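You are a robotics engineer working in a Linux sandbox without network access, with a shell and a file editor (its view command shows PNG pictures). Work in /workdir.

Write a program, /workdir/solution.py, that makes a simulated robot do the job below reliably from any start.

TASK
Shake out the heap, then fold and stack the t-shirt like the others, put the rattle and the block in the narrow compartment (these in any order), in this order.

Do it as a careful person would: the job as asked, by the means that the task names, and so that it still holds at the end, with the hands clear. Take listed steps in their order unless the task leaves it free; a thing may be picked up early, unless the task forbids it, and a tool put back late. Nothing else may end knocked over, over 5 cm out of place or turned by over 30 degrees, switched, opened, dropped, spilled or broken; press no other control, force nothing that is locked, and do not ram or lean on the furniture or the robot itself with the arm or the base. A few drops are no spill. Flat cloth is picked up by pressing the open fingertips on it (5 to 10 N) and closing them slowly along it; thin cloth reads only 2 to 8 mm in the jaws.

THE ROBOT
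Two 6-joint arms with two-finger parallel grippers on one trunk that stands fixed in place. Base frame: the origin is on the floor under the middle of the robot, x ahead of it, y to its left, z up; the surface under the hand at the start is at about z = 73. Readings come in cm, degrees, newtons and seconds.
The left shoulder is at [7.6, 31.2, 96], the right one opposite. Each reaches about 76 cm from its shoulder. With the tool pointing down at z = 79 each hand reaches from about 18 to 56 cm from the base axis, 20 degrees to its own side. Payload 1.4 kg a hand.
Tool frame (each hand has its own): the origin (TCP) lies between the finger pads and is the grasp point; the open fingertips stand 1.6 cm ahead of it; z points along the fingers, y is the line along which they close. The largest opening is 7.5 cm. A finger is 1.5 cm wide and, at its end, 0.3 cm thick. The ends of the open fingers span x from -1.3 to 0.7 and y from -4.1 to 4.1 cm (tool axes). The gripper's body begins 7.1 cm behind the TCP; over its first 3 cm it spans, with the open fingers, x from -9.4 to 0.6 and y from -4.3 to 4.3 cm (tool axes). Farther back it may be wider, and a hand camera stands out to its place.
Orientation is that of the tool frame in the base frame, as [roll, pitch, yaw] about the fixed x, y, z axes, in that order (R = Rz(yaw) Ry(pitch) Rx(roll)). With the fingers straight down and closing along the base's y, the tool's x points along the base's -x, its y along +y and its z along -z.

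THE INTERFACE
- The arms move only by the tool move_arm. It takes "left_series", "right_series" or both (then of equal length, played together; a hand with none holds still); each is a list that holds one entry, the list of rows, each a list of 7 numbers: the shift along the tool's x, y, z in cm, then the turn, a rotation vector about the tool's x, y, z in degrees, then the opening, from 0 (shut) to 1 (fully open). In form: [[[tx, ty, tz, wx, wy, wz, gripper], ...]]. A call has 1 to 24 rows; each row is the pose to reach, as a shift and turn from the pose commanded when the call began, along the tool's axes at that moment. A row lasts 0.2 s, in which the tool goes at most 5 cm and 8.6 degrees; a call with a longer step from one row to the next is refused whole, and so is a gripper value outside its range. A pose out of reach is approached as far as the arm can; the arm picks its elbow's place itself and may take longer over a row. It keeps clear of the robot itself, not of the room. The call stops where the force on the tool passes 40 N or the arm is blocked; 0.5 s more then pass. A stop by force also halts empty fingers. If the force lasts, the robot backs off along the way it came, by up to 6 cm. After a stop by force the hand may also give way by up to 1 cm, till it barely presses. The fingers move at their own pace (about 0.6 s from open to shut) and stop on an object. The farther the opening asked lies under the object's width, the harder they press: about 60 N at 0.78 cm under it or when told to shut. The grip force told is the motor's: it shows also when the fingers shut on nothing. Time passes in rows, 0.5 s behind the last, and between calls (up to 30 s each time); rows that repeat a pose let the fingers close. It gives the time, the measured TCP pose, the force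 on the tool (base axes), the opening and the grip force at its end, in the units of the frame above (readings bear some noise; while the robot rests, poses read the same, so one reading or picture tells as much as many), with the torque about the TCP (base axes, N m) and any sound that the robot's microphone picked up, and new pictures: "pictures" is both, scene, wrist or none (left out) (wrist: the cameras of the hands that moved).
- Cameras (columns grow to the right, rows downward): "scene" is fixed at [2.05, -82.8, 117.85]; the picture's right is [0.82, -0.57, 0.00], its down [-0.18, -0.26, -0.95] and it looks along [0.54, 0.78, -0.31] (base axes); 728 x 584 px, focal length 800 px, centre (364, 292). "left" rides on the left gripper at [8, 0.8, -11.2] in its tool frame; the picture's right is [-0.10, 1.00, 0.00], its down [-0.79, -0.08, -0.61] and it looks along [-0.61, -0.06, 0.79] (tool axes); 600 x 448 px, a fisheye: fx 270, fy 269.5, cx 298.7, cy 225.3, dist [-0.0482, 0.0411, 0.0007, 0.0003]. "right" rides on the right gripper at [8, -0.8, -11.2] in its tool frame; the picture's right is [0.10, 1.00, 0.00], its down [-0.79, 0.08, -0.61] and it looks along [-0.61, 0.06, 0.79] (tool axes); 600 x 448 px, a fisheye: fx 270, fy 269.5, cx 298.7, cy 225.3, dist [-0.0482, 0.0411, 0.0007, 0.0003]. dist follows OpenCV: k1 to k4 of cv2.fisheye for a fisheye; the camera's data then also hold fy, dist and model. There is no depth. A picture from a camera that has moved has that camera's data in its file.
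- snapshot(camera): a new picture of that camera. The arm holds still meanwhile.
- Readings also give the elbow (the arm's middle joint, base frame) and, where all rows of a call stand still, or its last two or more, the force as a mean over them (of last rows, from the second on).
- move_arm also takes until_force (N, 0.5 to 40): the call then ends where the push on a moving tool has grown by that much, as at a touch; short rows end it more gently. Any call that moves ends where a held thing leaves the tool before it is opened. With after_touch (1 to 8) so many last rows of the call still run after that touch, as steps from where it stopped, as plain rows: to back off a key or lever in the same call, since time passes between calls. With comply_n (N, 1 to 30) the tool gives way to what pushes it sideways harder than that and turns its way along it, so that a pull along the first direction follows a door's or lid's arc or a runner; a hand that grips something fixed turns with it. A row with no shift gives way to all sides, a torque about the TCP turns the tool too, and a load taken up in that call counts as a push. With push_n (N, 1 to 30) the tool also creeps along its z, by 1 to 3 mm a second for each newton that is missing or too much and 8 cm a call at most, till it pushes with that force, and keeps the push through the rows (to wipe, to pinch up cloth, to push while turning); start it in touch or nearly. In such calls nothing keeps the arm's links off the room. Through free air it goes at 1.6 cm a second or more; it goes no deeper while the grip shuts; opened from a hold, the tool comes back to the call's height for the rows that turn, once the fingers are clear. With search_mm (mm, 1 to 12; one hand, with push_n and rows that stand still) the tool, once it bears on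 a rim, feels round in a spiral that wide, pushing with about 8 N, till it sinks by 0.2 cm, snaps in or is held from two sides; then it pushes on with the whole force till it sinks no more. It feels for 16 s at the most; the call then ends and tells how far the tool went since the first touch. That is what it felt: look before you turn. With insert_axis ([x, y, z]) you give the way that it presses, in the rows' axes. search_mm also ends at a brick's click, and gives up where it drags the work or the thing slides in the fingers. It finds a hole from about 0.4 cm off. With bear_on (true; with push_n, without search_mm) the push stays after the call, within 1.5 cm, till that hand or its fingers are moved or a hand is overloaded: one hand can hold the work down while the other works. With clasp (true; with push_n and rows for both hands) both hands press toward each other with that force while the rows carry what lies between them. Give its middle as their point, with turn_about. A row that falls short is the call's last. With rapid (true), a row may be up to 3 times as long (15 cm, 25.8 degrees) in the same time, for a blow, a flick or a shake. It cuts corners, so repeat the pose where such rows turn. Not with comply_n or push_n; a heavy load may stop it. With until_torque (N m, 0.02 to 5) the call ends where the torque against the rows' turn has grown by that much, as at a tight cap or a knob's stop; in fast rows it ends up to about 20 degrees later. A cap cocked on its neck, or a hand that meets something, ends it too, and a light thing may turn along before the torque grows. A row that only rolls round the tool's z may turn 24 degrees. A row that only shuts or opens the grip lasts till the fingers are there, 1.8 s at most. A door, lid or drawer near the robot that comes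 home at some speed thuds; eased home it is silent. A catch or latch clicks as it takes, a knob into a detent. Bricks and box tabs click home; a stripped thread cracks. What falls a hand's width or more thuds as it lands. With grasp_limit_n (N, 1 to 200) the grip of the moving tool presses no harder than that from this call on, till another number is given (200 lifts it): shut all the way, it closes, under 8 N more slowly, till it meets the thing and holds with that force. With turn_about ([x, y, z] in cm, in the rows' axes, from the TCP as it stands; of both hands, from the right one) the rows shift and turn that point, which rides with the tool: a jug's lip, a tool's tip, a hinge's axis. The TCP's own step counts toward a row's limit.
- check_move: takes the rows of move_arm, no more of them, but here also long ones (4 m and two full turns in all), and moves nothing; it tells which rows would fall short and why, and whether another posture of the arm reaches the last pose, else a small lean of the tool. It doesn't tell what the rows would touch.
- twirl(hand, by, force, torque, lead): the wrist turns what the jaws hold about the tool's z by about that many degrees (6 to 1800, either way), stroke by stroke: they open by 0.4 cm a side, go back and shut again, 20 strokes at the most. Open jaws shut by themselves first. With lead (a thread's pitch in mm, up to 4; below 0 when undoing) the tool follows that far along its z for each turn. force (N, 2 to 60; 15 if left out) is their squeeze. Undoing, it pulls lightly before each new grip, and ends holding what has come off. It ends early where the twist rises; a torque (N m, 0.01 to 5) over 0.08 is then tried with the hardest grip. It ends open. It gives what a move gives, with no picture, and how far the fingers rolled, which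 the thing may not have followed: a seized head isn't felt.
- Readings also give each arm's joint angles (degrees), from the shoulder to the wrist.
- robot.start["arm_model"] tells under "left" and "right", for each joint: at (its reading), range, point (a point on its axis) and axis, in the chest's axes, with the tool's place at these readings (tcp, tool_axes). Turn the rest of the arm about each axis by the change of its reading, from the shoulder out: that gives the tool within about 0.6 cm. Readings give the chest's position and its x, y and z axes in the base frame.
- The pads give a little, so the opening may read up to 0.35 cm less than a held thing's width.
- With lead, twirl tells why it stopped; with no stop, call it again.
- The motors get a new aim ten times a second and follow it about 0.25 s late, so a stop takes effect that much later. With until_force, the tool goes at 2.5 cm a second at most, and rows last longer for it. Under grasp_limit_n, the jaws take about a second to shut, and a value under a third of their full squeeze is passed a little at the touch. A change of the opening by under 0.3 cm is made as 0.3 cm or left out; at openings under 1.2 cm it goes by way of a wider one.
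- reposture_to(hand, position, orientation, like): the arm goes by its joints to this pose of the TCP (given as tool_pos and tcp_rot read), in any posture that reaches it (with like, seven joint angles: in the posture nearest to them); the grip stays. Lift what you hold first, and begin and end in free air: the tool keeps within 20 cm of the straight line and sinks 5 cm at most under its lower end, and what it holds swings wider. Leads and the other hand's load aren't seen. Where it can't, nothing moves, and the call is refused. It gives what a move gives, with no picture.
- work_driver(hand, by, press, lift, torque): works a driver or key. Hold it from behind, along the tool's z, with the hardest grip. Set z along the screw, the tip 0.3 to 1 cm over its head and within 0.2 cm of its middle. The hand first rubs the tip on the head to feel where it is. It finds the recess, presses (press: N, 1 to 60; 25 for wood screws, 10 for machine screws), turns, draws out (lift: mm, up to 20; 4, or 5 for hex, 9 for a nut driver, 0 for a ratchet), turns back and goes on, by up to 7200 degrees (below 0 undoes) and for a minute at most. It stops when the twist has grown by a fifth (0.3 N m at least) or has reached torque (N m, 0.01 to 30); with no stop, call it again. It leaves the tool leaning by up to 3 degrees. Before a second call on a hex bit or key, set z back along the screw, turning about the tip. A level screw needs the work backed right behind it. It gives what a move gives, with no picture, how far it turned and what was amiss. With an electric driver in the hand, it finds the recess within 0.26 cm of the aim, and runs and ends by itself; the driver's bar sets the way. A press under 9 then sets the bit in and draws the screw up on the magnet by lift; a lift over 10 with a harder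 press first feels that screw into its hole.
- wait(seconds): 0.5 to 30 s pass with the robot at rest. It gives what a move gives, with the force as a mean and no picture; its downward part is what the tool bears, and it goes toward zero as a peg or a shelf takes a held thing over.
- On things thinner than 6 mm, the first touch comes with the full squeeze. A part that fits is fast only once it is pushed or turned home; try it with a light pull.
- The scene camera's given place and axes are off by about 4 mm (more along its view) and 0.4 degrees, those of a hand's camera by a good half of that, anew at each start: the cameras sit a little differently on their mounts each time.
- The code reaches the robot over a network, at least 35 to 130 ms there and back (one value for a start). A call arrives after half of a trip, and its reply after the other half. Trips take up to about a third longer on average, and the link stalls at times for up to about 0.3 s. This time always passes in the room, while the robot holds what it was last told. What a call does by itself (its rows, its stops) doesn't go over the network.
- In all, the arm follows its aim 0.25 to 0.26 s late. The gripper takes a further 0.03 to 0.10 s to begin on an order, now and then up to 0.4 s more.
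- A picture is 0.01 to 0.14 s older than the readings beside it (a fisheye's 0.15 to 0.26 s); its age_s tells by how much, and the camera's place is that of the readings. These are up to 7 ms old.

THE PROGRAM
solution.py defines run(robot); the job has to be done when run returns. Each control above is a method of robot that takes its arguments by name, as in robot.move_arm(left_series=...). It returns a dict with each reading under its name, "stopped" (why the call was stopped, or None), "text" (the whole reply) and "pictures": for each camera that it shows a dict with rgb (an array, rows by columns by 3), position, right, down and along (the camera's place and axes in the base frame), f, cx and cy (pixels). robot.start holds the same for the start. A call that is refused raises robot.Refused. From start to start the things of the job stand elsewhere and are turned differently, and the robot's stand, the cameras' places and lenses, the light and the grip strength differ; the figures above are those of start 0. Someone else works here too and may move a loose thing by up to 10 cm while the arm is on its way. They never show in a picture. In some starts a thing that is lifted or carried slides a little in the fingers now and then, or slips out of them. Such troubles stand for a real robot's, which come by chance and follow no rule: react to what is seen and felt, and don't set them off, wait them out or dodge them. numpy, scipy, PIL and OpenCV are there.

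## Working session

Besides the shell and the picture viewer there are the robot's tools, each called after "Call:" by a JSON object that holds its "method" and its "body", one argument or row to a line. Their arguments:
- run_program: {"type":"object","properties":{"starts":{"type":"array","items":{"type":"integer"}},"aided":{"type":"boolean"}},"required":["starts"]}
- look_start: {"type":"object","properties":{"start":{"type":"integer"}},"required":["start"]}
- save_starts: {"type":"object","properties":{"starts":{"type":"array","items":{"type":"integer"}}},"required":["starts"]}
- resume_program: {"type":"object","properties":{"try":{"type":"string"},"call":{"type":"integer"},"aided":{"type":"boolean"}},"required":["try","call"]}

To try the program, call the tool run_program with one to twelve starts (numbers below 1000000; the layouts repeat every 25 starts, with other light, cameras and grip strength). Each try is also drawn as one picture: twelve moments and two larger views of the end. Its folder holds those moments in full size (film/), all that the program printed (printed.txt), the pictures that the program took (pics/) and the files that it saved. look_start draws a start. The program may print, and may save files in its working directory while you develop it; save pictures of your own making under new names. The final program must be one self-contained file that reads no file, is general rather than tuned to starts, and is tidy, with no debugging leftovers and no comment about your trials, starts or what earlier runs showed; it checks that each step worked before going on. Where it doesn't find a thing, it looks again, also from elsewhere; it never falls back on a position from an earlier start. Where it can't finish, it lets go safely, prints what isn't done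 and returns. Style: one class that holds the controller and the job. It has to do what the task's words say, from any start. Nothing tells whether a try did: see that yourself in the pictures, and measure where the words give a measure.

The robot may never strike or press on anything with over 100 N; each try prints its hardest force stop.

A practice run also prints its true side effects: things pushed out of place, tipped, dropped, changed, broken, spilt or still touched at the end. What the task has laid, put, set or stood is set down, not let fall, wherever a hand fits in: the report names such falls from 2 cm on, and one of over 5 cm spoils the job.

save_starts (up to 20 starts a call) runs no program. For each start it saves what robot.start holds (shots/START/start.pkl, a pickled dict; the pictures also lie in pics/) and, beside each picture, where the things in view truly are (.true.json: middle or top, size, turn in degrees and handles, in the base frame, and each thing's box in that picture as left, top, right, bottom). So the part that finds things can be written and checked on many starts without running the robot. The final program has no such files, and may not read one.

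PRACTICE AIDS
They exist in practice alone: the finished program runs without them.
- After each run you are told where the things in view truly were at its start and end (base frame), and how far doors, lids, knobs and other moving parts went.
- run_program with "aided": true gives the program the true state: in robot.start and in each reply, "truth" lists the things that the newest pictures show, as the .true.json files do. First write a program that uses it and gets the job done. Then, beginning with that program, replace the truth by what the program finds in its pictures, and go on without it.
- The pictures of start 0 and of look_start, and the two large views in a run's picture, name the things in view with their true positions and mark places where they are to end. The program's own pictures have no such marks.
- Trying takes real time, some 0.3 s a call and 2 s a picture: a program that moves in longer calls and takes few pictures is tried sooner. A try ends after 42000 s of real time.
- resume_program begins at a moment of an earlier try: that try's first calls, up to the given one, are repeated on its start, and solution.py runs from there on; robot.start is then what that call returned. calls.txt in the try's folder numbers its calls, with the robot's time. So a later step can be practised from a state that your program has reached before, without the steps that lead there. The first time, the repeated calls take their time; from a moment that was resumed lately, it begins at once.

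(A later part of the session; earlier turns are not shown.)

```bash
cd /workdir/dev; ls; ls ../runs | tail -20; cat s/p3.py
```

```text
base.py
base_old.py
build.sh
bv.py
cal.pkl
cal2.py
cal3.py
cal4.py
calib.py
cam.py
cb.py
cuts.py
dall.sh
data.py
dry.py
dry2.py
e1.py
e10.py
e11.py
e12.py
e13.py
e14.py
e2.py
e3.py
e4.py
e5.py
e6.py
e7.py
e8.py
e9.py
ed.py
fh.py
heap.py
hg.py
k1.py
lay.py
layouts.pkl
lg.py
lib.py
mklay.py
multi.py
nk.py
pick.py
pk.py
pm.py
ps.py
px.py
s
s020
s021
seg.py
seq.py
show.py
sp.py
sv.py
t1.py
t2.py
tab.py
tb.py
tcal.py
theap.py
tl.py
tm.py
tops.py
ttab.py
ttip.py
ty.py
vis.py
wrap.py
021_start26
021_start30
021_start31
021_start34
021_start39
021_start40
021_start45
021_start49
022_start28
022_start29
022_start33
022_start38
022_start43
022_start44
022_start48
022_start51
022_start56
022_start59
022_start70
022_start74
    # ---- Planning ----

    @staticmethod
    def spare_reach(hand, points, closing=None, limit=74.0):
        """How much farther or nearer points could lie: for carrying, or for a pinch that closes along a direction."""
        out = at(points - ROOT[hand], 0)
        if closing is not None:
            limit = 52 + 15.5 * np.minimum(np.abs((unit(out) * left_of(closing)).sum(-1)) + 0.2, 1)
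        return np.min([limit - length(out), length(out) - 19, outside(points, *BEAM_OUTLINE) - 7], 0)

    def plan_tray(self, bundle):
        """Where the tray has to stand for both hands to reach its pile, and how strained that is."""
        shifts = np.stack(combinations(np.arange(-24, 45, 1.5), np.arange(-24, 49, 1.5), [0]), 1)
        tray = self.tray[0] + shifts, toward(max(azimuth(self.tray[1]), min(azimuth(bundle[1]) - 45, -10)))
        rim = corners(*tray, TRAY_SIZE)
        margins = [self.spare_reach(hand, spot(tray, -6.2 * SIDE[hand], PILE_IN_TRAY + ahead), limit=limit)
                   for hand in HANDS for ahead, limit in ((11.5, 74.5), (-5, 72))]
        margins += [58 - length(spot(tray, TOY_IN_COMPARTMENT["rattle"], COMPARTMENT_IN_TRAY) - ROOT["right"]),
                    outside(spot(tray, 0, PILE_IN_TRAY), *BEAM_OUTLINE) - 14,
                    5 - outside(rim, *self.table, TABLE_SIZE).max(0), self.from_wall(rim).min(0),
                    outside(rim, *bundle, PILE_SIZE).min(0) - 2.5,
                    outside(corners(*bundle, PILE_SIZE)[:, None], *tray, TRAY_SIZE).min(0) - 2.5]
        cost = strain(margins) + 0.01 * length(shifts)
        return cost.min(), (tray[0][cost.argmin()], tray[1])

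    def plan_shirt(self):
        """Where to lay the shirt: the middle of its hem and the direction of its collar."""
        right, ahead, angle = combinations(np.arange(-36, 25, 1.5), np.arange(-8, 7, 1.0), range(110, 261, 5))
        along = toward(angle)
        shirt = spot(self.table, right, ahead, 0) - 19 * along, along
        edge = spot(shirt, *SHIRT.T[..., None])
        margins = [1.5 - outside(edge, *self.table, TABLE_SIZE).max(0), self.from_wall(edge).min(0) - 2.5,
                   self.from_wall(spot(shirt, 0, -4)) - 2,
                   -outside(spot(shirt, 0, 39), *self.table, TABLE_SIZE),
                   outside(edge, *BEAM_OUTLINE).min(0) - 3,
                   self.spare_reach("left", spot(shirt, 3, 6), limit=70),
                   self.spare_reach("right", spot(shirt, 16, 30), limit=71),
                   (220 - angle + azimuth(spot(shirt, -6, 18) - ROOT["right"])) / 4]
        for hand in HANDS:
            side = SIDE[hand]
            cuff = 23 * side - 1.6
            margins += [self.spare_reach(hand, spot(shirt, cuff, -1), limit=78),
                        self.from_wall(spot(shirt, cuff, -1)),
                        self.spare_reach(hand, spot(shirt, cuff, 25), limit=70),
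                        self.spare_reach(hand, spot(shirt, 6 * side, 3.3), limit=70.5)]
            margins += [self.spare_reach(hand, spot(shirt, 6 * side, y), along) for y in (18, 36)]
            margins += [np.max([self.spare_reach(either, spot(shirt, x * side, y), left_of(along)) for either in HANDS], 0)
                        for x, y in ((21, 27), (14, 4.5))]
        moving_tray = np.minimum(strain([outside(edge, *self.tray, TRAY_SIZE).min(0) - 4]), 1)
        cost = strain(margins) + moving_tray + 0.004 * np.abs(angle - 180)
        best = np.argsort(cost)[:60]
        cost = cost[best] + [self.plan_tray((shirt[0][i] + 9.5 * along[i], along[i]))[0] for i in best]
        return shirt[0][best[cost.argmin()]], along[best[cost.argmin()]]

    def plan_aside(self, shirt):
        """The nearest place along the table at which the tray leaves the fingers room around the shirt."""
        tray = self.tray[0] - np.outer([0, *range(5, 26)], left_of(self.table[1])), self.tray[1]
        gap = outside(spot(shirt, *SHIRT.T[..., None]), *tray, TRAY_SIZE).min(0)
        enough = (gap > 8) | (gap[0] > 5) | (outside(tray[0], *self.table, TABLE_SIZE) > -14) | (gap == gap[-1])
        return tray[0][enough.argmax()], tray[1]

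    # ---- The shirt ----

    def lower(self, goals):
        """Come down on the table from above, till the fingertips press with a few newtons."""
        rows = {}
        for hand, (tip, _) in goals.items():
            out = at(tip - ROOT[hand], 0)
            beyond = min(2.7, 0.047 * length(out)) * (UP + 0.6 * unit(out))
            tips = at(tip, TABLE_Z + 0.2) + np.r_[np.outer([4, 1.8, 0.9, 0.4, 0], UP), -np.outer([0.25, 0.7, 1], beyond)]
            readings = self.room(hand, tips, np.array([self.pose(hand)[1]] * len(tips)))[0]
            rows[hand] = [(ROOT[hand] + tip, rot) for tip, rot in map(forward, readings)]
        self.send(rows)

    def pinch_poses(self, grips, opening, lean):
        """Poses for grips, and their cost. A grip is (point of the inner fingertip, way inward, closing azimuth, slack)."""
        outward = {hand: -grip[1] * opening * JAWS / 2 for hand, grip in grips.items()}
        rots, cost = self.choose({hand: self.level(at(point, TABLE_Z + 0.2), closing, slack, lean, outward[hand])
                                  for hand, (point, _, closing, slack) in grips.items()})
        return {hand: (grips[hand][0] + rot[:, 1] * (rot[:, 1] @ outward[hand]), rot) for hand, rot in rots.items()}, cost

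    def pinch(self, grips, opening, lean, least=0.14):
        """Pinch cloth, and again farther in where the jaws hold less than they should. Returns the hands' poses."""
        goals, cost = self.pinch_poses(grips, opening, lean)
        if cost > NO_ROOM:
            raise RuntimeError("the shirt is out of reach")
        self.opening.update(dict.fromkeys(grips, opening))
        self.reach({hand: (at(tip, TABLE_Z + 7.5), rot) for hand, (tip, rot) in goals.items()})
        empty = list(grips)
        for again in range(3):
            if again:
                self.jaws(empty, opening)
                goals.update({hand: (goals[hand][0] + 0.8 * grips[hand][1], goals[hand][1]) for hand in empty})
                self.trace([{hand: (at(goals[hand][0], TABLE_Z + 5), goals[hand][1]) for hand in empty}])
            self.lower({hand: goals[hand] for hand in empty})
            self.jaws(empty, 0.0)
            empty = [hand for hand in grips if self.width(hand) < least - 0.03 * again]
            if not empty:
                return {hand: (at(tip, TABLE_Z + 0.5), rot) for hand, (tip, rot) in goals.items()}
        raise RuntimeError("the cloth could not be pinched")

    def shake(self, hands, swing):
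        self.send({hand: [(self.aim[hand][0] + k * swing, self.aim[hand][1]) for k in (1, -1, 1, -1, 0)]
                   for hand in hands}, rapid=True)

    def release(self, ways, opening):
        """Open the jaws and draw each hand out of the cloth, along its way as far as it can, and then up."""
        self.jaws(ways, opening)
        try:
            self.trace([{hand: (self.pose(hand)[0] + way + unit(way) * more + rise * UP, self.pose(hand)[1])
                         for hand, way in ways.items()} for more, rise in ((0, 0.8), (2, 3.5), (2, 10))], 3)
        except RuntimeError:
            self.shift(ways, 10 * UP - sum(ways.values()) / len(ways))
        self.shake_off(ways)

    def shake_off(self, hands):
        """Make sure that no cloth clings to the raised fingers."""
        for _ in range(4):
            self.jaws(hands, 0.0)
            hands = [hand for hand in hands if self.width(hand) > 0.05]
            if not hands:
                return
            self.jaws(hands, 0.75)
            self.shake(hands, 6 * UP)
        raise RuntimeError("the cloth clings to a finger")

    def turn_over(self, held, targets, height, tilt):
        """Carry pinched cloth in an arc to its targets, or else back. Returns the direction in which it went."""
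        way = unit(at(sum(targets[hand] - held[hand][0] for hand in held), 0))
        try:
            self.trace([{hand: (tip + (targets[hand] - tip) * (1 - np.cos(t)) / 2 + height * np.sin(t) * UP,
                                about(left_of(way) * tilt * t / np.pi) @ rot) for hand, (tip, rot) in held.items()}
                        for t in np.linspace(0, np.pi, 9)[1:]], 2.8)
        except RuntimeError:
            self.trace([{hand: (tip + rise * UP, rot) for hand, (tip, rot) in held.items()} for rise in (4, 1)], 2.8)
            raise
        return way

    def heap_grips(self):
        """Grips on the two tips that stick out farthest from the heap toward either hand."""
        cloth = self.see_cloth(ring(at(self.heap, 75), 16), 74)
        angles = np.arange(-60, 61, 2)
        ways = toward(azimuth(self.table[1]) + 108 + angles)
        way = ways[np.argmax(np.ptp(cloth @ ways.T, axis=0) - (angles / 35) ** 2)]
        left, right = farthest(cloth, way), farthest(cloth, -way)
        way = unit(left - right)
        cuff = cloth[length(cloth - left - 1.7 * left_of(way)) < 3].mean(0) - 0.5 * way
        inward = -toward(azimuth(way) + 22)
        return {"left": (cuff, inward, azimuth(inward), 90),
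                "right": (right + 1.55 * way - 0.45 * left_of(way), 0 * way, azimuth(way) + 80, 45)}

    def pick_heap(self):
        """Take the heap by both sleeves, after passing the left one over if the left hand can't reach it."""
        for _ in range(3):
            grips = self.heap_grips()
            cuff, inward, _, _ = grips["left"]
            if length(cuff - ROOT["left"]) < 65:
                break
            tip, rot = self.pinch({"right": grips["left"]}, 0.45, 10)["right"]
            pull = unit(unit(at(ROOT["left"] - cuff, 0)) - 0.5 * inward) * (length(cuff - ROOT["left"]) - 59)
            self.trace([{"right": (tip + pull * t + 1.2 * UP, rot)} for t in (0.2, 1)], 2.5)
            self.release({"right": 1.5 * unit(pull)}, 0.4)
            self.heap = self.heap + pull / 2
        held = self.pinch(grips, 0.55, 15)
        self.heap = None
        return held

    def pick_sleeves(self, shirt):
        """Take a badly laid shirt by its outermost ends, to shake it out once more."""
        cloth, grips = self.see_shirt(shirt), {}
        for hand in HANDS:
            out = spot((0, shirt[1]), 0.97 * SIDE[hand], 0.26, 0)
            grips[hand] = cloth[length(cloth - farthest(cloth, out)) < 3.7].mean(0), -out, azimuth(out), 90
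        return self.pinch(grips, 0.55, 15)

    def shake_out(self, held, shirt):
        """Hold the shirt up by its sleeves, shake it, and lay it down from the hem to the shoulders."""
        span, middle = held["left"][0] - held["right"][0], (held["left"][0] + held["right"][0]) / 2
        across = -left_of(shirt[1])
        swivel = wrap(azimuth(across) - azimuth(span))
        rots = {hand: tool(azimuth(rot[:, 1]) - 98 + swivel, 10) for hand, (_, rot) in held.items()}

        def station(half, ahead, z, *more):
            tips = {hand: self.within_reach(hand, spot(shirt, half * SIDE[hand] - 1.6, ahead, z)) for hand in HANDS}
            best, _ = self.choose({hand: self.bent(hand, [tips[hand] + shift for shift in (0, *more)], rots[hand], across)
                                   for hand in HANDS})
            return {hand: (tips[hand], best[hand]) for hand in HANDS}

        rise = [{hand: (at(middle + (spot(shirt, 0, 21) - middle) * t, z)
                        + SIDE[hand] * max(half, length(span) / 2) * toward(azimuth(span) + swivel * t),
                        turn("z", swivel * t) @ held[hand][1]) for hand in HANDS}
                for t, z, half in ((0, 84, 0), (0.3, 97, 13.5), (0.7, 105, 16))]
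        self.trace(rise + [station(max(19, length(span) / 2), 21, 109), station(23, 21, 109, 4 * shirt[1], -4 * shirt[1])])
        half = length(self.measured("left") - self.measured("right")) / 2
        self.shake(HANDS, 4 * shirt[1])
        self.trace([station(half, *place) for place in ((-3, 101), (1.5, 90.7), (15.5, 77), (24.5, 74))], 3.5)
        if min(map(self.width, HANDS)) < 0.05:
            raise RuntimeError("a sleeve slipped out of the fingers")
        self.release({hand: 0.3 * SIDE[hand] * across for hand in HANDS}, 0.5)

    def see_shirt(self, shirt, z=73.5):
        return self.see_cloth(spot(shirt, *SHIRT.T), z)

    @staticmethod
    def align(cloth, shirt, body):
        """The shirt's frame, corrected by its hem and by the first cm of its sides."""
        for _ in range(2):
            x, y = within(shirt, cloth)
            hem = np.percentile(y[np.abs(x - np.median(x)) < 8], 0.7)
            levels = [level for level in range(3, body) if np.any(np.abs(y - hem - level) < 0.5)]
            middles = [np.percentile(x[np.abs(y - hem - level) < 0.5], [0, 100]).mean() for level in levels]
            slope = np.clip(np.polyfit(levels, middles, 1)[0], -0.12, 0.12)
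            offset = np.median(middles - slope * np.array(levels))
            shirt = spot(shirt, offset, hem, 0), unit(shirt[1] - left_of(shirt[1]) * slope)
        return shirt

    def brush(self, shirt, strokes, z):
        """Hold the shirt down near its hem with the left hand and stroke it flat with the right."""
        yaw, lean = combinations(range(-120, 121, 10), range(18, 47, 4))
        cost = 0.3 * np.abs(yaw) + np.abs(lean - 42)
        anchor, first = spot(shirt, 3, 5.5, TABLE_Z + 0.2), spot(shirt, *strokes[0][0], z)
        rots, _ = self.choose({hand: ([point, point + 6 * UP], tool(azimuth(shirt[1]) + 100 * SIDE[hand] + yaw, lean), cost)
                               for hand, point in zip(HANDS, (anchor, first))})
        self.opening = dict.fromkeys(HANDS, 0.0)
        self.reach({"left": (anchor + 6 * UP, rots["left"]), "right": (first + 6 * UP, rots["right"])})
        self.lower({"left": (anchor, rots["left"])})
        for start, end in strokes:
            stations = [{"right": (spot(shirt, *place, z + rise), rots["right"])}
                        for place, rise in ((start, 5), (start, 0.8), (start, 0), (end, 0), (end, 6))]
            self.trace(stations[:2], 3.5)
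            with suppress(RuntimeError):
                self.trace(stations[2:], 2.5)
        self.trace([{"right": (spot(shirt, *place, z + 7), rots["right"])} for place in (strokes[-1][1], (-8, 27))])
        self.shift(["left"], 9 * UP)
< truncated lines 325-450 >
...np.percentile(within(pile, self.see_bundle(pile, PILE_Z + 1.6)), [0.3, 99.7], axis=1)
        if np.abs(edges - np.outer([-0.5, 0.5], PILE_SIZE[::-1])).max() > 2.5:
            raise RuntimeError("the shirt's edges are off those of the pile")

    # ---- The tray ----

    def find_tray(self):
        """Look at the tray afresh. Returns the view of it."""
        view = self.view_of(at(corners(*self.tray, TRAY_SIZE + 6), RIM_Z), ["right"])
        tray = self.see_tray([view]) or self.see_tray(self.survey())
        if tray is None:
            raise RuntimeError("the tray is not in view")
        self.tray = tray[0], tray[1] * np.sign(tray[1] @ self.tray[1])
        return view

    def clear_of_beam(self, tray, leeway):
        """A place within leeway of the given one at which the stack stays best clear of the robot's beam."""
        radius, angle = combinations(np.linspace(0, leeway, 8), range(0, 360, 15))
        moved = tray[0] + radius[:, None] * toward(angle), tray[1]
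        stack = spot(moved, *np.array(combinations((-9, -4, 0, 4, 9), (-14.5, -10, -5, 0, 5)))[..., None])
        cost = (radius + 4 * np.maximum(1.5 - outside(stack, *BEAM_OUTLINE), 0).sum(0)
                + 20 * np.maximum(0.5 - self.from_wall(corners(*moved, TRAY_SIZE)).min(0), 0))
        return moved[0][cost.argmin()], tray[1]

    def tray_path(self, start, goal):
        shift, swivel = goal[0] - start[0], wrap(azimuth(goal[1]) - azimuth(start[1]))
        return [self.clear_of_beam((start[0] + shift * t, toward(azimuth(start[1]) + swivel * t)),
                                   length(shift) * t * (1 - t) * 1.5) for t in np.linspace(0, 1, 6)]

    def slide_tray(self, goal):
        """Slide the tray by a side of its rim."""
        shift, swivel = goal[0] - self.tray[0], wrap(azimuth(goal[1]) - azimuth(self.tray[1]))
        path, options = self.tray_path(self.tray, goal), []
        for right, ahead in ((-12.1, 13.5), (12.1, 13.5), (-12.1, 4), (12.1, 4), (-12.1, -7), (12.1, -7)):
            tips = [spot(tray, right, ahead, 74.3) for tray in path]
            points, rots, cost = self.level(tips[0], azimuth(self.tray[1]) + 90, 0, 10)
            cost = cost + self.crowding("right", [tips[-1], tips[-1] + 7 * UP], turn("z", swivel) @ rots)
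            rots, cost = self.choose({"right": (points, rots, cost)})
            lever = abs((tips[0] - self.tray[0]) @ left_of(unit(shift)))
            cost += lever + (ahead < 9) * (15 + 100 * self.stacked) + 10 * (right > 0)
            if self.heap is not None:
                cost += 30 * max(0, 17 - length(tips[0] - self.heap))
            options.append((cost, tips, rots["right"]))
        cost, tips, rot = min(options, key=lambda option: option[0])
        if cost > NO_ROOM:
            raise RuntimeError("the tray is out of reach")
        self.opening["right"] = 0.42
        self.reach({"right": (tips[0] + 9 * UP, rot)})
        self.trace([{"right": (tips[0] + 3 * UP, rot)}], 3)
        self.settle({"right": tips[0] + 3 * UP})
        self.shift(["right"], -3 * UP, step=1.5)
        self.jaws(["right"], 0.0)
        if 0.3 < self.width("right") < 1.5:
            self.tray = None
            try:
                self.trace([{"right": (tip, turn("z", swivel * t) @ rot)} for tip, t in zip(tips[1:], np.arange(1, 6) / 5)], 2)
            finally:
                self.tray = goal[0] + at(self.measured("right") - tips[-1], 0), goal[1]
        self.jaws(["right"], 0.33)
        self.shift(["right"], 9 * UP)

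    def bring_tray(self, goal, tolerance):
        """Slide the tray till it is seen to stand at the goal. Returns the last view of it."""
        for slides in range(5):
            if slides:
                self.slide_tray(goal)
            view = self.find_tray()
            if length(self.tray[0] - goal[0]) < tolerance * (1 + slides / 5) and self.tray[1] @ goal[1] > 0.98:
                return view
        raise RuntimeError("the tray did not get to its place")

    # ---- The toys ----

    def toy_grips(self, name, hand):
        """Fingertip points, rotations and costs of the ways in which a hand can take a toy."""
        middle, along = self.toys[name]
        sides, rolls = ((0, 180), (-20, 0, 20)) if name == "rattle" else ((0, 90, 180, 270), (0,))
        side, off, lean, roll = combinations(sides, range(-40, 41, 10), range(-20, 65, 7), rolls)
        yaw = azimuth(along) + side + off
        rots = about(toward(yaw) * roll[:, None]) @ tool(yaw, lean)
        spans = rots[:, :, 1] * TOY_OPENING[name] * JAWS / 2
        tips = at(middle + 1.2 * rots[:, :, 2], np.maximum(middle[2] - 1.25, TABLE_Z + 0.15 + np.abs(spans[:, 2:])))
        cost = (0.5 * np.abs(lean - 10) + off ** 2 / 20 + np.abs(roll)
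                + self.crowding(hand, [tips, hover(tips, rots), tips + 8 * UP], rots))
        fingers = middle + np.array([spans, -spans])
        cost += 60 * np.maximum(1.5 - np.abs(outside(fingers, *self.tray, TRAY_SIZE)).min(0), 0)
        for other in self.toys.keys() - {name}:
            cost += 60 * np.maximum(2 - outside(fingers, *self.toys[other], TOY_SIZE[other]).min(0), 0)
        return tips, rots, cost

    def easiest(self, names):
        return min(names, key=lambda name: min(self.toy_grips(name, hand)[2].min() for hand in HANDS))

    def plan_carry(self, name, hand, places):
        """The best way for a hand to take a toy to one of the places (point, azimuths or None, cost)."""
        tips, rots, cost = self.toy_grips(name, hand)
        best, plans = np.argsort(cost)[:60], []
        for place, angles, extra in places:
            grip, angle, roll = combinations(best, range(0, 360, 20) if angles is None else angles,
                                             (-20, -10, 0, 10, 20) if name == "rattle" else (0,))
            held_along = azimuth(rots[grip][:, :, 1]) - 90
            turns = about(toward(angle) * roll[:, None]) @ turn("z", angle - held_along)
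            down, there = place + turns @ (tips[grip] - self.toys[name][0])[..., None] @ [1], turns @ rots[grip]
            total = (cost[grip] + extra + np.abs(roll) + 100 * np.abs(there[:, 2, 1]) ** 2
                     + self.crowding(hand, [down, down + 10 * UP], there))
            i = total.argmin()
            plans.append((total[i], hand, (tips[grip[i]], rots[grip[i]]), (down[i], there[i]), (place, toward(angle[i]))))
        return min(plans, key=lambda plan: plan[0])

    def find_toy(self, name):
        """Look for a toy where it was last known to be, and then everywhere."""
        last = self.toys.pop(name, None)
        if last is not None:
            self.toys.update(self.see_toys(self.view_of(ring(last[0], 17)), None))
        for sweep in (0, 1):
            if name not in self.toys:
                self.note_toys(self.survey(sweep))
        if name not in self.toys:
            raise RuntimeError(f"the {name} was not found")

    def find_missing(self):
        for name in TOYS:
            if name not in self.toys:
                self.find_toy(name)

    def carry_toy(self, name, places):
        """Pick a toy up and set it down at one of the places."""
        for _ in range(5):
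            cost, hand, (tip, rot), _, _ = min((self.plan_carry(name, hand, places) for hand in HANDS), key=lambda plan: plan[0])
            if cost > NO_ROOM:
                raise RuntimeError(f"the {name} is out of reach")
            self.opening[hand] = 1.0
            self.reach({hand: (hover(tip, rot), rot)})
            seen = self.see_toys(self.look([hand])[0], None).get(name)
            if seen is None or length(seen[0] - self.toys[name][0]) > 3:
                self.find_toy(name)
                continue
            self.toys[name] = seen
            cost, _, (tip, rot), (down, there), result = self.plan_carry(name, hand, places)
            if cost < NO_ROOM and self.take_toy(name, hand, tip, rot):
                break
            self.find_toy(name)
        else:
            raise RuntimeError(f"the {name} could not be picked up")
        self.travel({hand: (at(down, max(81, self.ground(down, 12) + 5)), there)}, 81.5)
        self.trace([{hand: (down + 4 * UP, there)}], 3)
        self.settle({hand: down + 4 * UP})
        self.shift([hand], -3.8 * UP, step=1.0)
        self.jaws([hand], min(1.0, (self.width(hand) + 1.6) / JAWS))
        self.shift([hand], 2 * UP - 2 * there[:, 2], 12 * UP - 2 * there[:, 2], step=3)
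        self.toys[name] = result

    def take_toy(self, name, hand, tip, rot):
        """Grip a toy and lift it. Returns whether it is held."""
        self.opening[hand] = TOY_OPENING[name]
        near = (tip + hover(tip, rot)) / 2
        self.trace([{hand: (hover(tip, rot), rot)}, {hand: (near, rot)}])
        self.settle({hand: near})
        self.shift([hand], tip - near, step=1.0)
        if self.measured(hand)[2] < tip[2] + 2:
            self.jaws([hand], 0.0)
        held = self.opening[hand] == 0 and 0.7 < self.width(hand) < 4.4
        if not held:
            self.jaws([hand], TOY_OPENING[name])
        self.shift([hand], 8 * UP, step=2)
        return held and self.width(hand) > 0.7

    def free_places(self, name, taken, wanted):
        """Places for a toy on the bare table, away from its edges and the taken rectangles, and near a point."""
        right, ahead = combinations(range(-52, 53, 2), range(-19, 18, 2))
        points = spot(self.table, right, ahead, MIDDLE_Z[name])
        taken = taken + [(*toy, TOY_SIZE[other]) for other, toy in self.toys.items() if other != name]
        gap = np.min([outside(points, *area) for area in taken + [(*self.tray, TRAY_SIZE), BEAM_OUTLINE]], 0)
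        brink = np.minimum(TABLE_SIZE[1] / 2 - np.abs(right), TABLE_SIZE[0] / 2 + ahead)
        places = []
        for hand in HANDS:
            cost = (15 * np.maximum(TOY_SIZE[name][0] / 2 + 5 - gap, 0) + 0.3 * length(points - wanted)
                    + 3 * np.maximum(np.abs(length(points - ROOT[hand]) - 38) - 12, 0) + 0.4 * np.maximum(16 - brink, 0) ** 2)
            places += [(points[i], None, cost[i]) for i in np.argsort(cost)[:12:4]]
        return places

    def make_room(self, shirt):
        """Set aside the toys that lie where the shirt or the tray will be, and the tray if it is in the way."""
        aside, near = self.plan_aside(shirt), self.plan_tray((spot(shirt, 0, 9.5), shirt[1]))[1]
        taken = [(spot(shirt, 0, 10), shirt[1], (20, 32)), (spot(shirt, 0, 28), shirt[1], (22, 48)),
                 (self.heap, self.table[1], (22, 24))]
        taken += [(*tray, TRAY_SIZE) for tray in self.tray_path(aside, near)]
        self.find_missing()
        names = [name for name, toy in self.toys.items()
                 if min(outside(corners(*toy, TOY_SIZE[name]), *area).min() for area in taken) < 3]
        while names:
            name = self.easiest(names)
            self.carry_toy(name, self.free_places(name, taken, self.toys[name][0]))
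            names.remove(name)
        if length(aside[0] - self.tray[0]) > 3:
            self.bring_tray(aside, 2)

    def packed(self, name):
        compartment = spot(self.tray, 0, COMPARTMENT_IN_TRAY), self.tray[1], (7.7, 23.4)
        ends = TOY_SIZE[name][:2] - 3.5
        return name in self.toys and outside(corners(*self.toys[name], ends), *compartment).max() < -0.5

    def pack_toy(self, name):
        """Put a toy into the compartment, by way of the table between the arms if no hand reaches both."""
        for _ in range(2):
            angles = azimuth(self.tray[1]) + np.array([90, -90] if name == "rattle" else [-30, -15, 0, 15, 30, 165, 180, 195])
            places = [(spot(self.tray, TOY_IN_COMPARTMENT[name], COMPARTMENT_IN_TRAY, MIDDLE_Z[name] + 0.6), angles, 0)]
            if min(self.plan_carry(name, hand, places)[0] for hand in HANDS) < 130:
                break
            self.carry_toy(name, self.free_places(name, [], ROOT["right"] + 38 * toward(40)))
        self.carry_toy(name, places)
        self.toys.update(self.see_toys(self.find_tray(), None))
        if not self.packed(name):
            raise RuntimeError(f"the {name} is not in the compartment")

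    def pack_toys(self):
        self.find_missing()
        for _ in TOYS:
            loose = [name for name in TOYS if not self.packed(name)]
            if loose:
                self.pack_toy(self.easiest(loose))

    # ---- The job ----

    def let_go(self):
        """Set down whatever the hands hold, open them and raise them."""
        holding = {hand: self.pose(hand) for hand in HANDS if self.opening[hand] == 0 and self.width(hand) > 0.04}
        if holding:
            with suppress(*self.troubles):
                self.trace([{hand: (at(tip, min(tip[2], self.ground(tip, 2) + 1.5)), rot)
                             for hand, (tip, rot) in holding.items()}], 2.5)
        for hand in holding:
            with suppress(*self.troubles):
                self.jaws([hand], min(1.0, (self.width(hand) + 2.5) / JAWS))
        for hand in HANDS:
            with suppress(*self.troubles):
                self.shift([hand], max(0, 82 - self.pose(hand)[0][2]) * UP, step=2.5)
            with suppress(*self.troubles):
                self.ease(hand)
        with suppress(*self.troubles):
            self.shift(HANDS, 7 * UP)

    def attempt(self, step, *arguments, tries=4):
        """Do a step; where it fails, let go and begin it anew."""
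        for left in reversed(range(tries)):
            try:
                return step(*arguments)
            except self.troubles as trouble:
                print(f"{step.__name__}: {trouble}")
                self.let_go()
                if not left:
                    raise

    def stack_shirt(self):
        shirt = self.plan_shirt()
        self.attempt(self.make_room, shirt)
        bundle = self.attempt(self.fold, self.attempt(self.spread, shirt), tries=3)
        pile = self.see_pile(self.attempt(self.bring_tray, self.plan_tray(bundle)[1], 2))
        self.attempt(self.stack, bundle, pile, tries=3)
        self.check_stack(pile)

    def fill_compartment(self):
        self.attempt(self.find_tray, tries=2)
        self.attempt(self.pack_toys, tries=6)

    def return_tray(self):
        self.attempt(self.bring_tray, self.clear_of_beam(self.home, 3), 0.9, tries=2)

    def work(self):
        """Do the job part by part, and tell what is left undone."""
        try:
            self.attempt(self.take_stock, tries=2)
        except self.troubles as trouble:
            print(f"Not done: the whole job ({trouble}).")
            return
        for part, what in ((self.stack_shirt, "folding and stacking the shirt neatly"),
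                           (self.fill_compartment, "putting the toys in the compartment"),
                           (self.return_tray, "putting the tray back")):
            try:
                part()
            except self.troubles as trouble:
                print(f"Not done: {what} ({trouble}).")
                self.let_go()


def run(robot):
    GiftPacker(robot).work()
```

```bash
cd /workdir/dev; sed -n 205,345p s/p3.py
```

```text
    def align(cloth, shirt, body):
        """The shirt's frame, corrected by its hem and by the first cm of its sides."""
        for _ in range(2):
            x, y = within(shirt, cloth)
            hem = np.percentile(y[np.abs(x - np.median(x)) < 8], 0.7)
            levels = [level for level in range(3, body) if np.any(np.abs(y - hem - level) < 0.5)]
            middles = [np.percentile(x[np.abs(y - hem - level) < 0.5], [0, 100]).mean() for level in levels]
            slope = np.clip(np.polyfit(levels, middles, 1)[0], -0.12, 0.12)
            offset = np.median(middles - slope * np.array(levels))
            shirt = spot(shirt, offset, hem, 0), unit(shirt[1] - left_of(shirt[1]) * slope)
        return shirt

    def brush(self, shirt, strokes, z):
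        """Hold the shirt down near its hem with the left hand and stroke it flat with the right."""
        yaw, lean = combinations(range(-120, 121, 10), range(18, 47, 4))
        cost = 0.3 * np.abs(yaw) + np.abs(lean - 42)
        anchor, first = spot(shirt, 3, 5.5, TABLE_Z + 0.2), spot(shirt, *strokes[0][0], z)
        rots, _ = self.choose({hand: ([point, point + 6 * UP], tool(azimuth(shirt[1]) + 100 * SIDE[hand] + yaw, lean), cost)
                               for hand, point in zip(HANDS, (anchor, first))})
        self.opening = dict.fromkeys(HANDS, 0.0)
        self.reach({"left": (anchor + 6 * UP, rots["left"]), "right": (first + 6 * UP, rots["right"])})
        self.lower({"left": (anchor, rots["left"])})
        for start, end in strokes:
            stations = [{"right": (spot(shirt, *place, z + rise), rots["right"])}
                        for place, rise in ((start, 5), (start, 0.8), (start, 0), (end, 0), (end, 6))]
            self.trace(stations[:2], 3.5)
            with suppress(RuntimeError):
                self.trace(stations[2:], 2.5)
        self.trace([{"right": (spot(shirt, *place, z + 7), rots["right"])} for place in (strokes[-1][1], (-8, 27))])
        self.shift(["left"], 9 * UP)

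    @staticmethod
    def covers(cloth, shirt, *places):
        """Whether there is cloth at these places of the shirt's frame, and at their mirror images."""
        return all(length(cloth - spot(shirt, side * right, ahead)).min() < 0.5 for side in (1, -1) for right, ahead in places)

    def smooth(self, shirt):
        """Stroke the laid shirt till it lies open. Returns its frame."""
        cloth = self.see_shirt(shirt)
        if not self.covers(cloth, shirt, (9, 8), (9, 18)):
            raise RuntimeError("the shirt did not fall open")
        for z in (74.1, 73.8, 73.5):
            shirt = self.align(cloth, shirt, 15)
            self.brush(shirt, [((-2.8, 10), (-5, 39)), ((-2, 15), (21, 33.5))], z)
            cloth = self.see_shirt(shirt)
            shirt = self.align(cloth, shirt, 19)
            if self.covers(cloth, shirt, (11, 3), (11, 16), (16, 26), (11, 31), (6, 34.5)):
                return shirt
        raise RuntimeError("the shirt does not lie open")

    def spread(self, shirt):
        """Shake the shirt out and lay it flat. Returns its frame."""
        self.shake_out(self.pick_sleeves(shirt) if self.heap is None else self.pick_heap(), shirt)
        return self.smooth(shirt)

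    def fold_edge(self, point, inward, target, opening, height):
        """Fold an edge of the shirt over, with the hand that gets at it best."""
        grip = point, inward, azimuth(inward), 30
        hand = min(HANDS, key=lambda hand: self.pinch_poses({hand: grip}, opening, 10)[1] + abs(length(target - ROOT[hand]) - 40))
        way = self.turn_over(self.pinch({hand: grip}, opening, 10), {hand: target}, height, 48)
        self.release({hand: way * (1 + height / 6)}, 0.3)

    def fold_sleeve(self, shirt, cloth, side):
        out = spot((0, shirt[1]), 0.97 * side, -0.26, 0)
        point = farthest(cloth[np.abs(within(shirt, cloth)[1] - 27) < 2], out, 2) - 2.6 * out
        x, y = within(shirt, point)
        self.fold_edge(point, -out, spot(shirt, 18.3 * side - 1.3 - x, y + 1, 75.5 + 0.3 * side), 0.5, 0.7 * (abs(x) - 8))

    def fold_sides(self, shirt):
        """Fold in the sleeves, then the sides near the hem, till a straight strip is left. Returns its points."""
        folded = []
        for _ in range(8):
            cloth = self.see_shirt(shirt, 73.8)
            x, y = within(shirt, cloth)
            y -= y.min()
            if y.max() < 31:
                raise RuntimeError("the shirt is crumpled")
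            chest = x[np.abs(y - 26) < 3]
            sleeves = [side for side in (-1, 1) if np.max(side * chest) > 14]
            for side in sleeves:
                self.fold_sleeve(shirt, cloth, side)
            if sleeves:
                continue
            middle = chest.mean()
            widths = {side: np.percentile(side * (x[y < 14] - middle), 99.7) for side in (1, -1)}
            if sum(widths.values()) < max(17, np.ptp(chest) - 1) + 1 + 0.6 * max(0, len(folded) - 1):
                return cloth
            side = max(widths, key=lambda side: widths[side] - 0.8 * folded.count(side))
            folded.append(side)
            out = -side * left_of(shirt[1])
            level = max(4.5, y[(y < 14) & (side * (x - middle) > min(8.3, widths[side] - 1))].mean())
            point = farthest(cloth[np.abs(y - level) < 0.7], out) - 3.2 * out
            self.fold_edge(point, -out, spot(shirt, middle + 5.3 * side, within(shirt, point)[1], 74.6), 0.7, 3.5)
        raise RuntimeError("the shirt's sides stick out")

    @staticmethod
    def axis(cloth, along):
        """The frame at the rear end of an oblong of cloth, and its length."""
        for _ in range(2):
            y = cloth @ along
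            rear, front = cloth[y < y.min() + 7.5].mean(0), cloth[y > y.max() - 7.5].mean(0)
            along = unit(front - rear)
        y = (cloth - rear) @ along
        return (rear + along * y.min(), along), np.ptp(y)

    def pinch_end(self, cloth, frame, inset, opening):
        """Pinch both corners at the rear end of an oblong; its left corner goes to the hand on that side."""
        x, y = within(frame, cloth)
        sides = np.percentile(x[np.abs(y - 4.5) < 0.5], [0, 100]) + [2.5, -2.5]
        points = [spot(frame, side, y[np.abs(x - side) < 0.5].min() + inset) for side in sides]
        points.sort(key=lambda point: -point[1])
        grips = {hand: (point, frame[1], azimuth(frame[1]), 30) for hand, point in zip(HANDS, points)}
        return self.pinch(grips, opening, 33, 0.19)

    def fold(self, shirt):
        """Fold the sides in and lay the shoulders over onto the hem, so that the collar shows. Returns the bundle's frame."""
        cloth = self.fold_sides(shirt)
        top, size = self.axis(cloth, -shirt[1])
        held = self.pinch_end(cloth, top, 3.8, 0.65)
        targets = {hand: spot(top, 1.03 * within(top, tip)[0], size - 4.3, 75.3) for hand, (tip, _) in held.items()}
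        way = self.turn_over(held, targets, 11, 0)
        self.release(dict.fromkeys(HANDS, 4 * way), 0.4)
        return spot(top, 0, size - PILE_SIZE[0] / 2), top[1]

    def see_bundle(self, bundle, z):
        return self.see_cloth(at(corners(*bundle, PILE_SIZE + 6), z), z)

    def stack(self, bundle, pile):
        """Lift the bundle by the corners of its fold and lay it on the pile, collar first."""
        cloth = self.see_bundle(bundle, 74.5)
        fold, size = self.axis(cloth, bundle[1])
        if abs(size - PILE_SIZE[0]) > 6 or outside(cloth, *self.tray, TRAY_SIZE).min() < -2:
            raise RuntimeError("no folded shirt lies beside the tray")
        held = self.pinch_end(cloth, fold, 4.4, 0.9)
        hang, across = size - 4.6, left_of(pile[1])
        sides = {hand: within(fold, self.measured(hand))[0] for hand in HANDS}
        swivel = wrap(azimuth(pile[1]) - azimuth(fold[1]))
        lift = [{hand: (tip + fold[1] * hang * ahead + rise * UP, rot) for hand, (tip, rot) in held.items()}
                for ahead, rise in ((0.07, 0.42 * hang), (0.34, 0.82 * hang), (0.8, hang), (0.5, hang + 9.5))]
        lay = [{hand: self.within_reach(hand, spot(pile, sides[hand], size / 2 + 1.2 - hang * np.cos(t) + np.sin(t) ** 2,
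                                                   79 + 0.93 * hang * np.sin(t))) for hand in HANDS}
```

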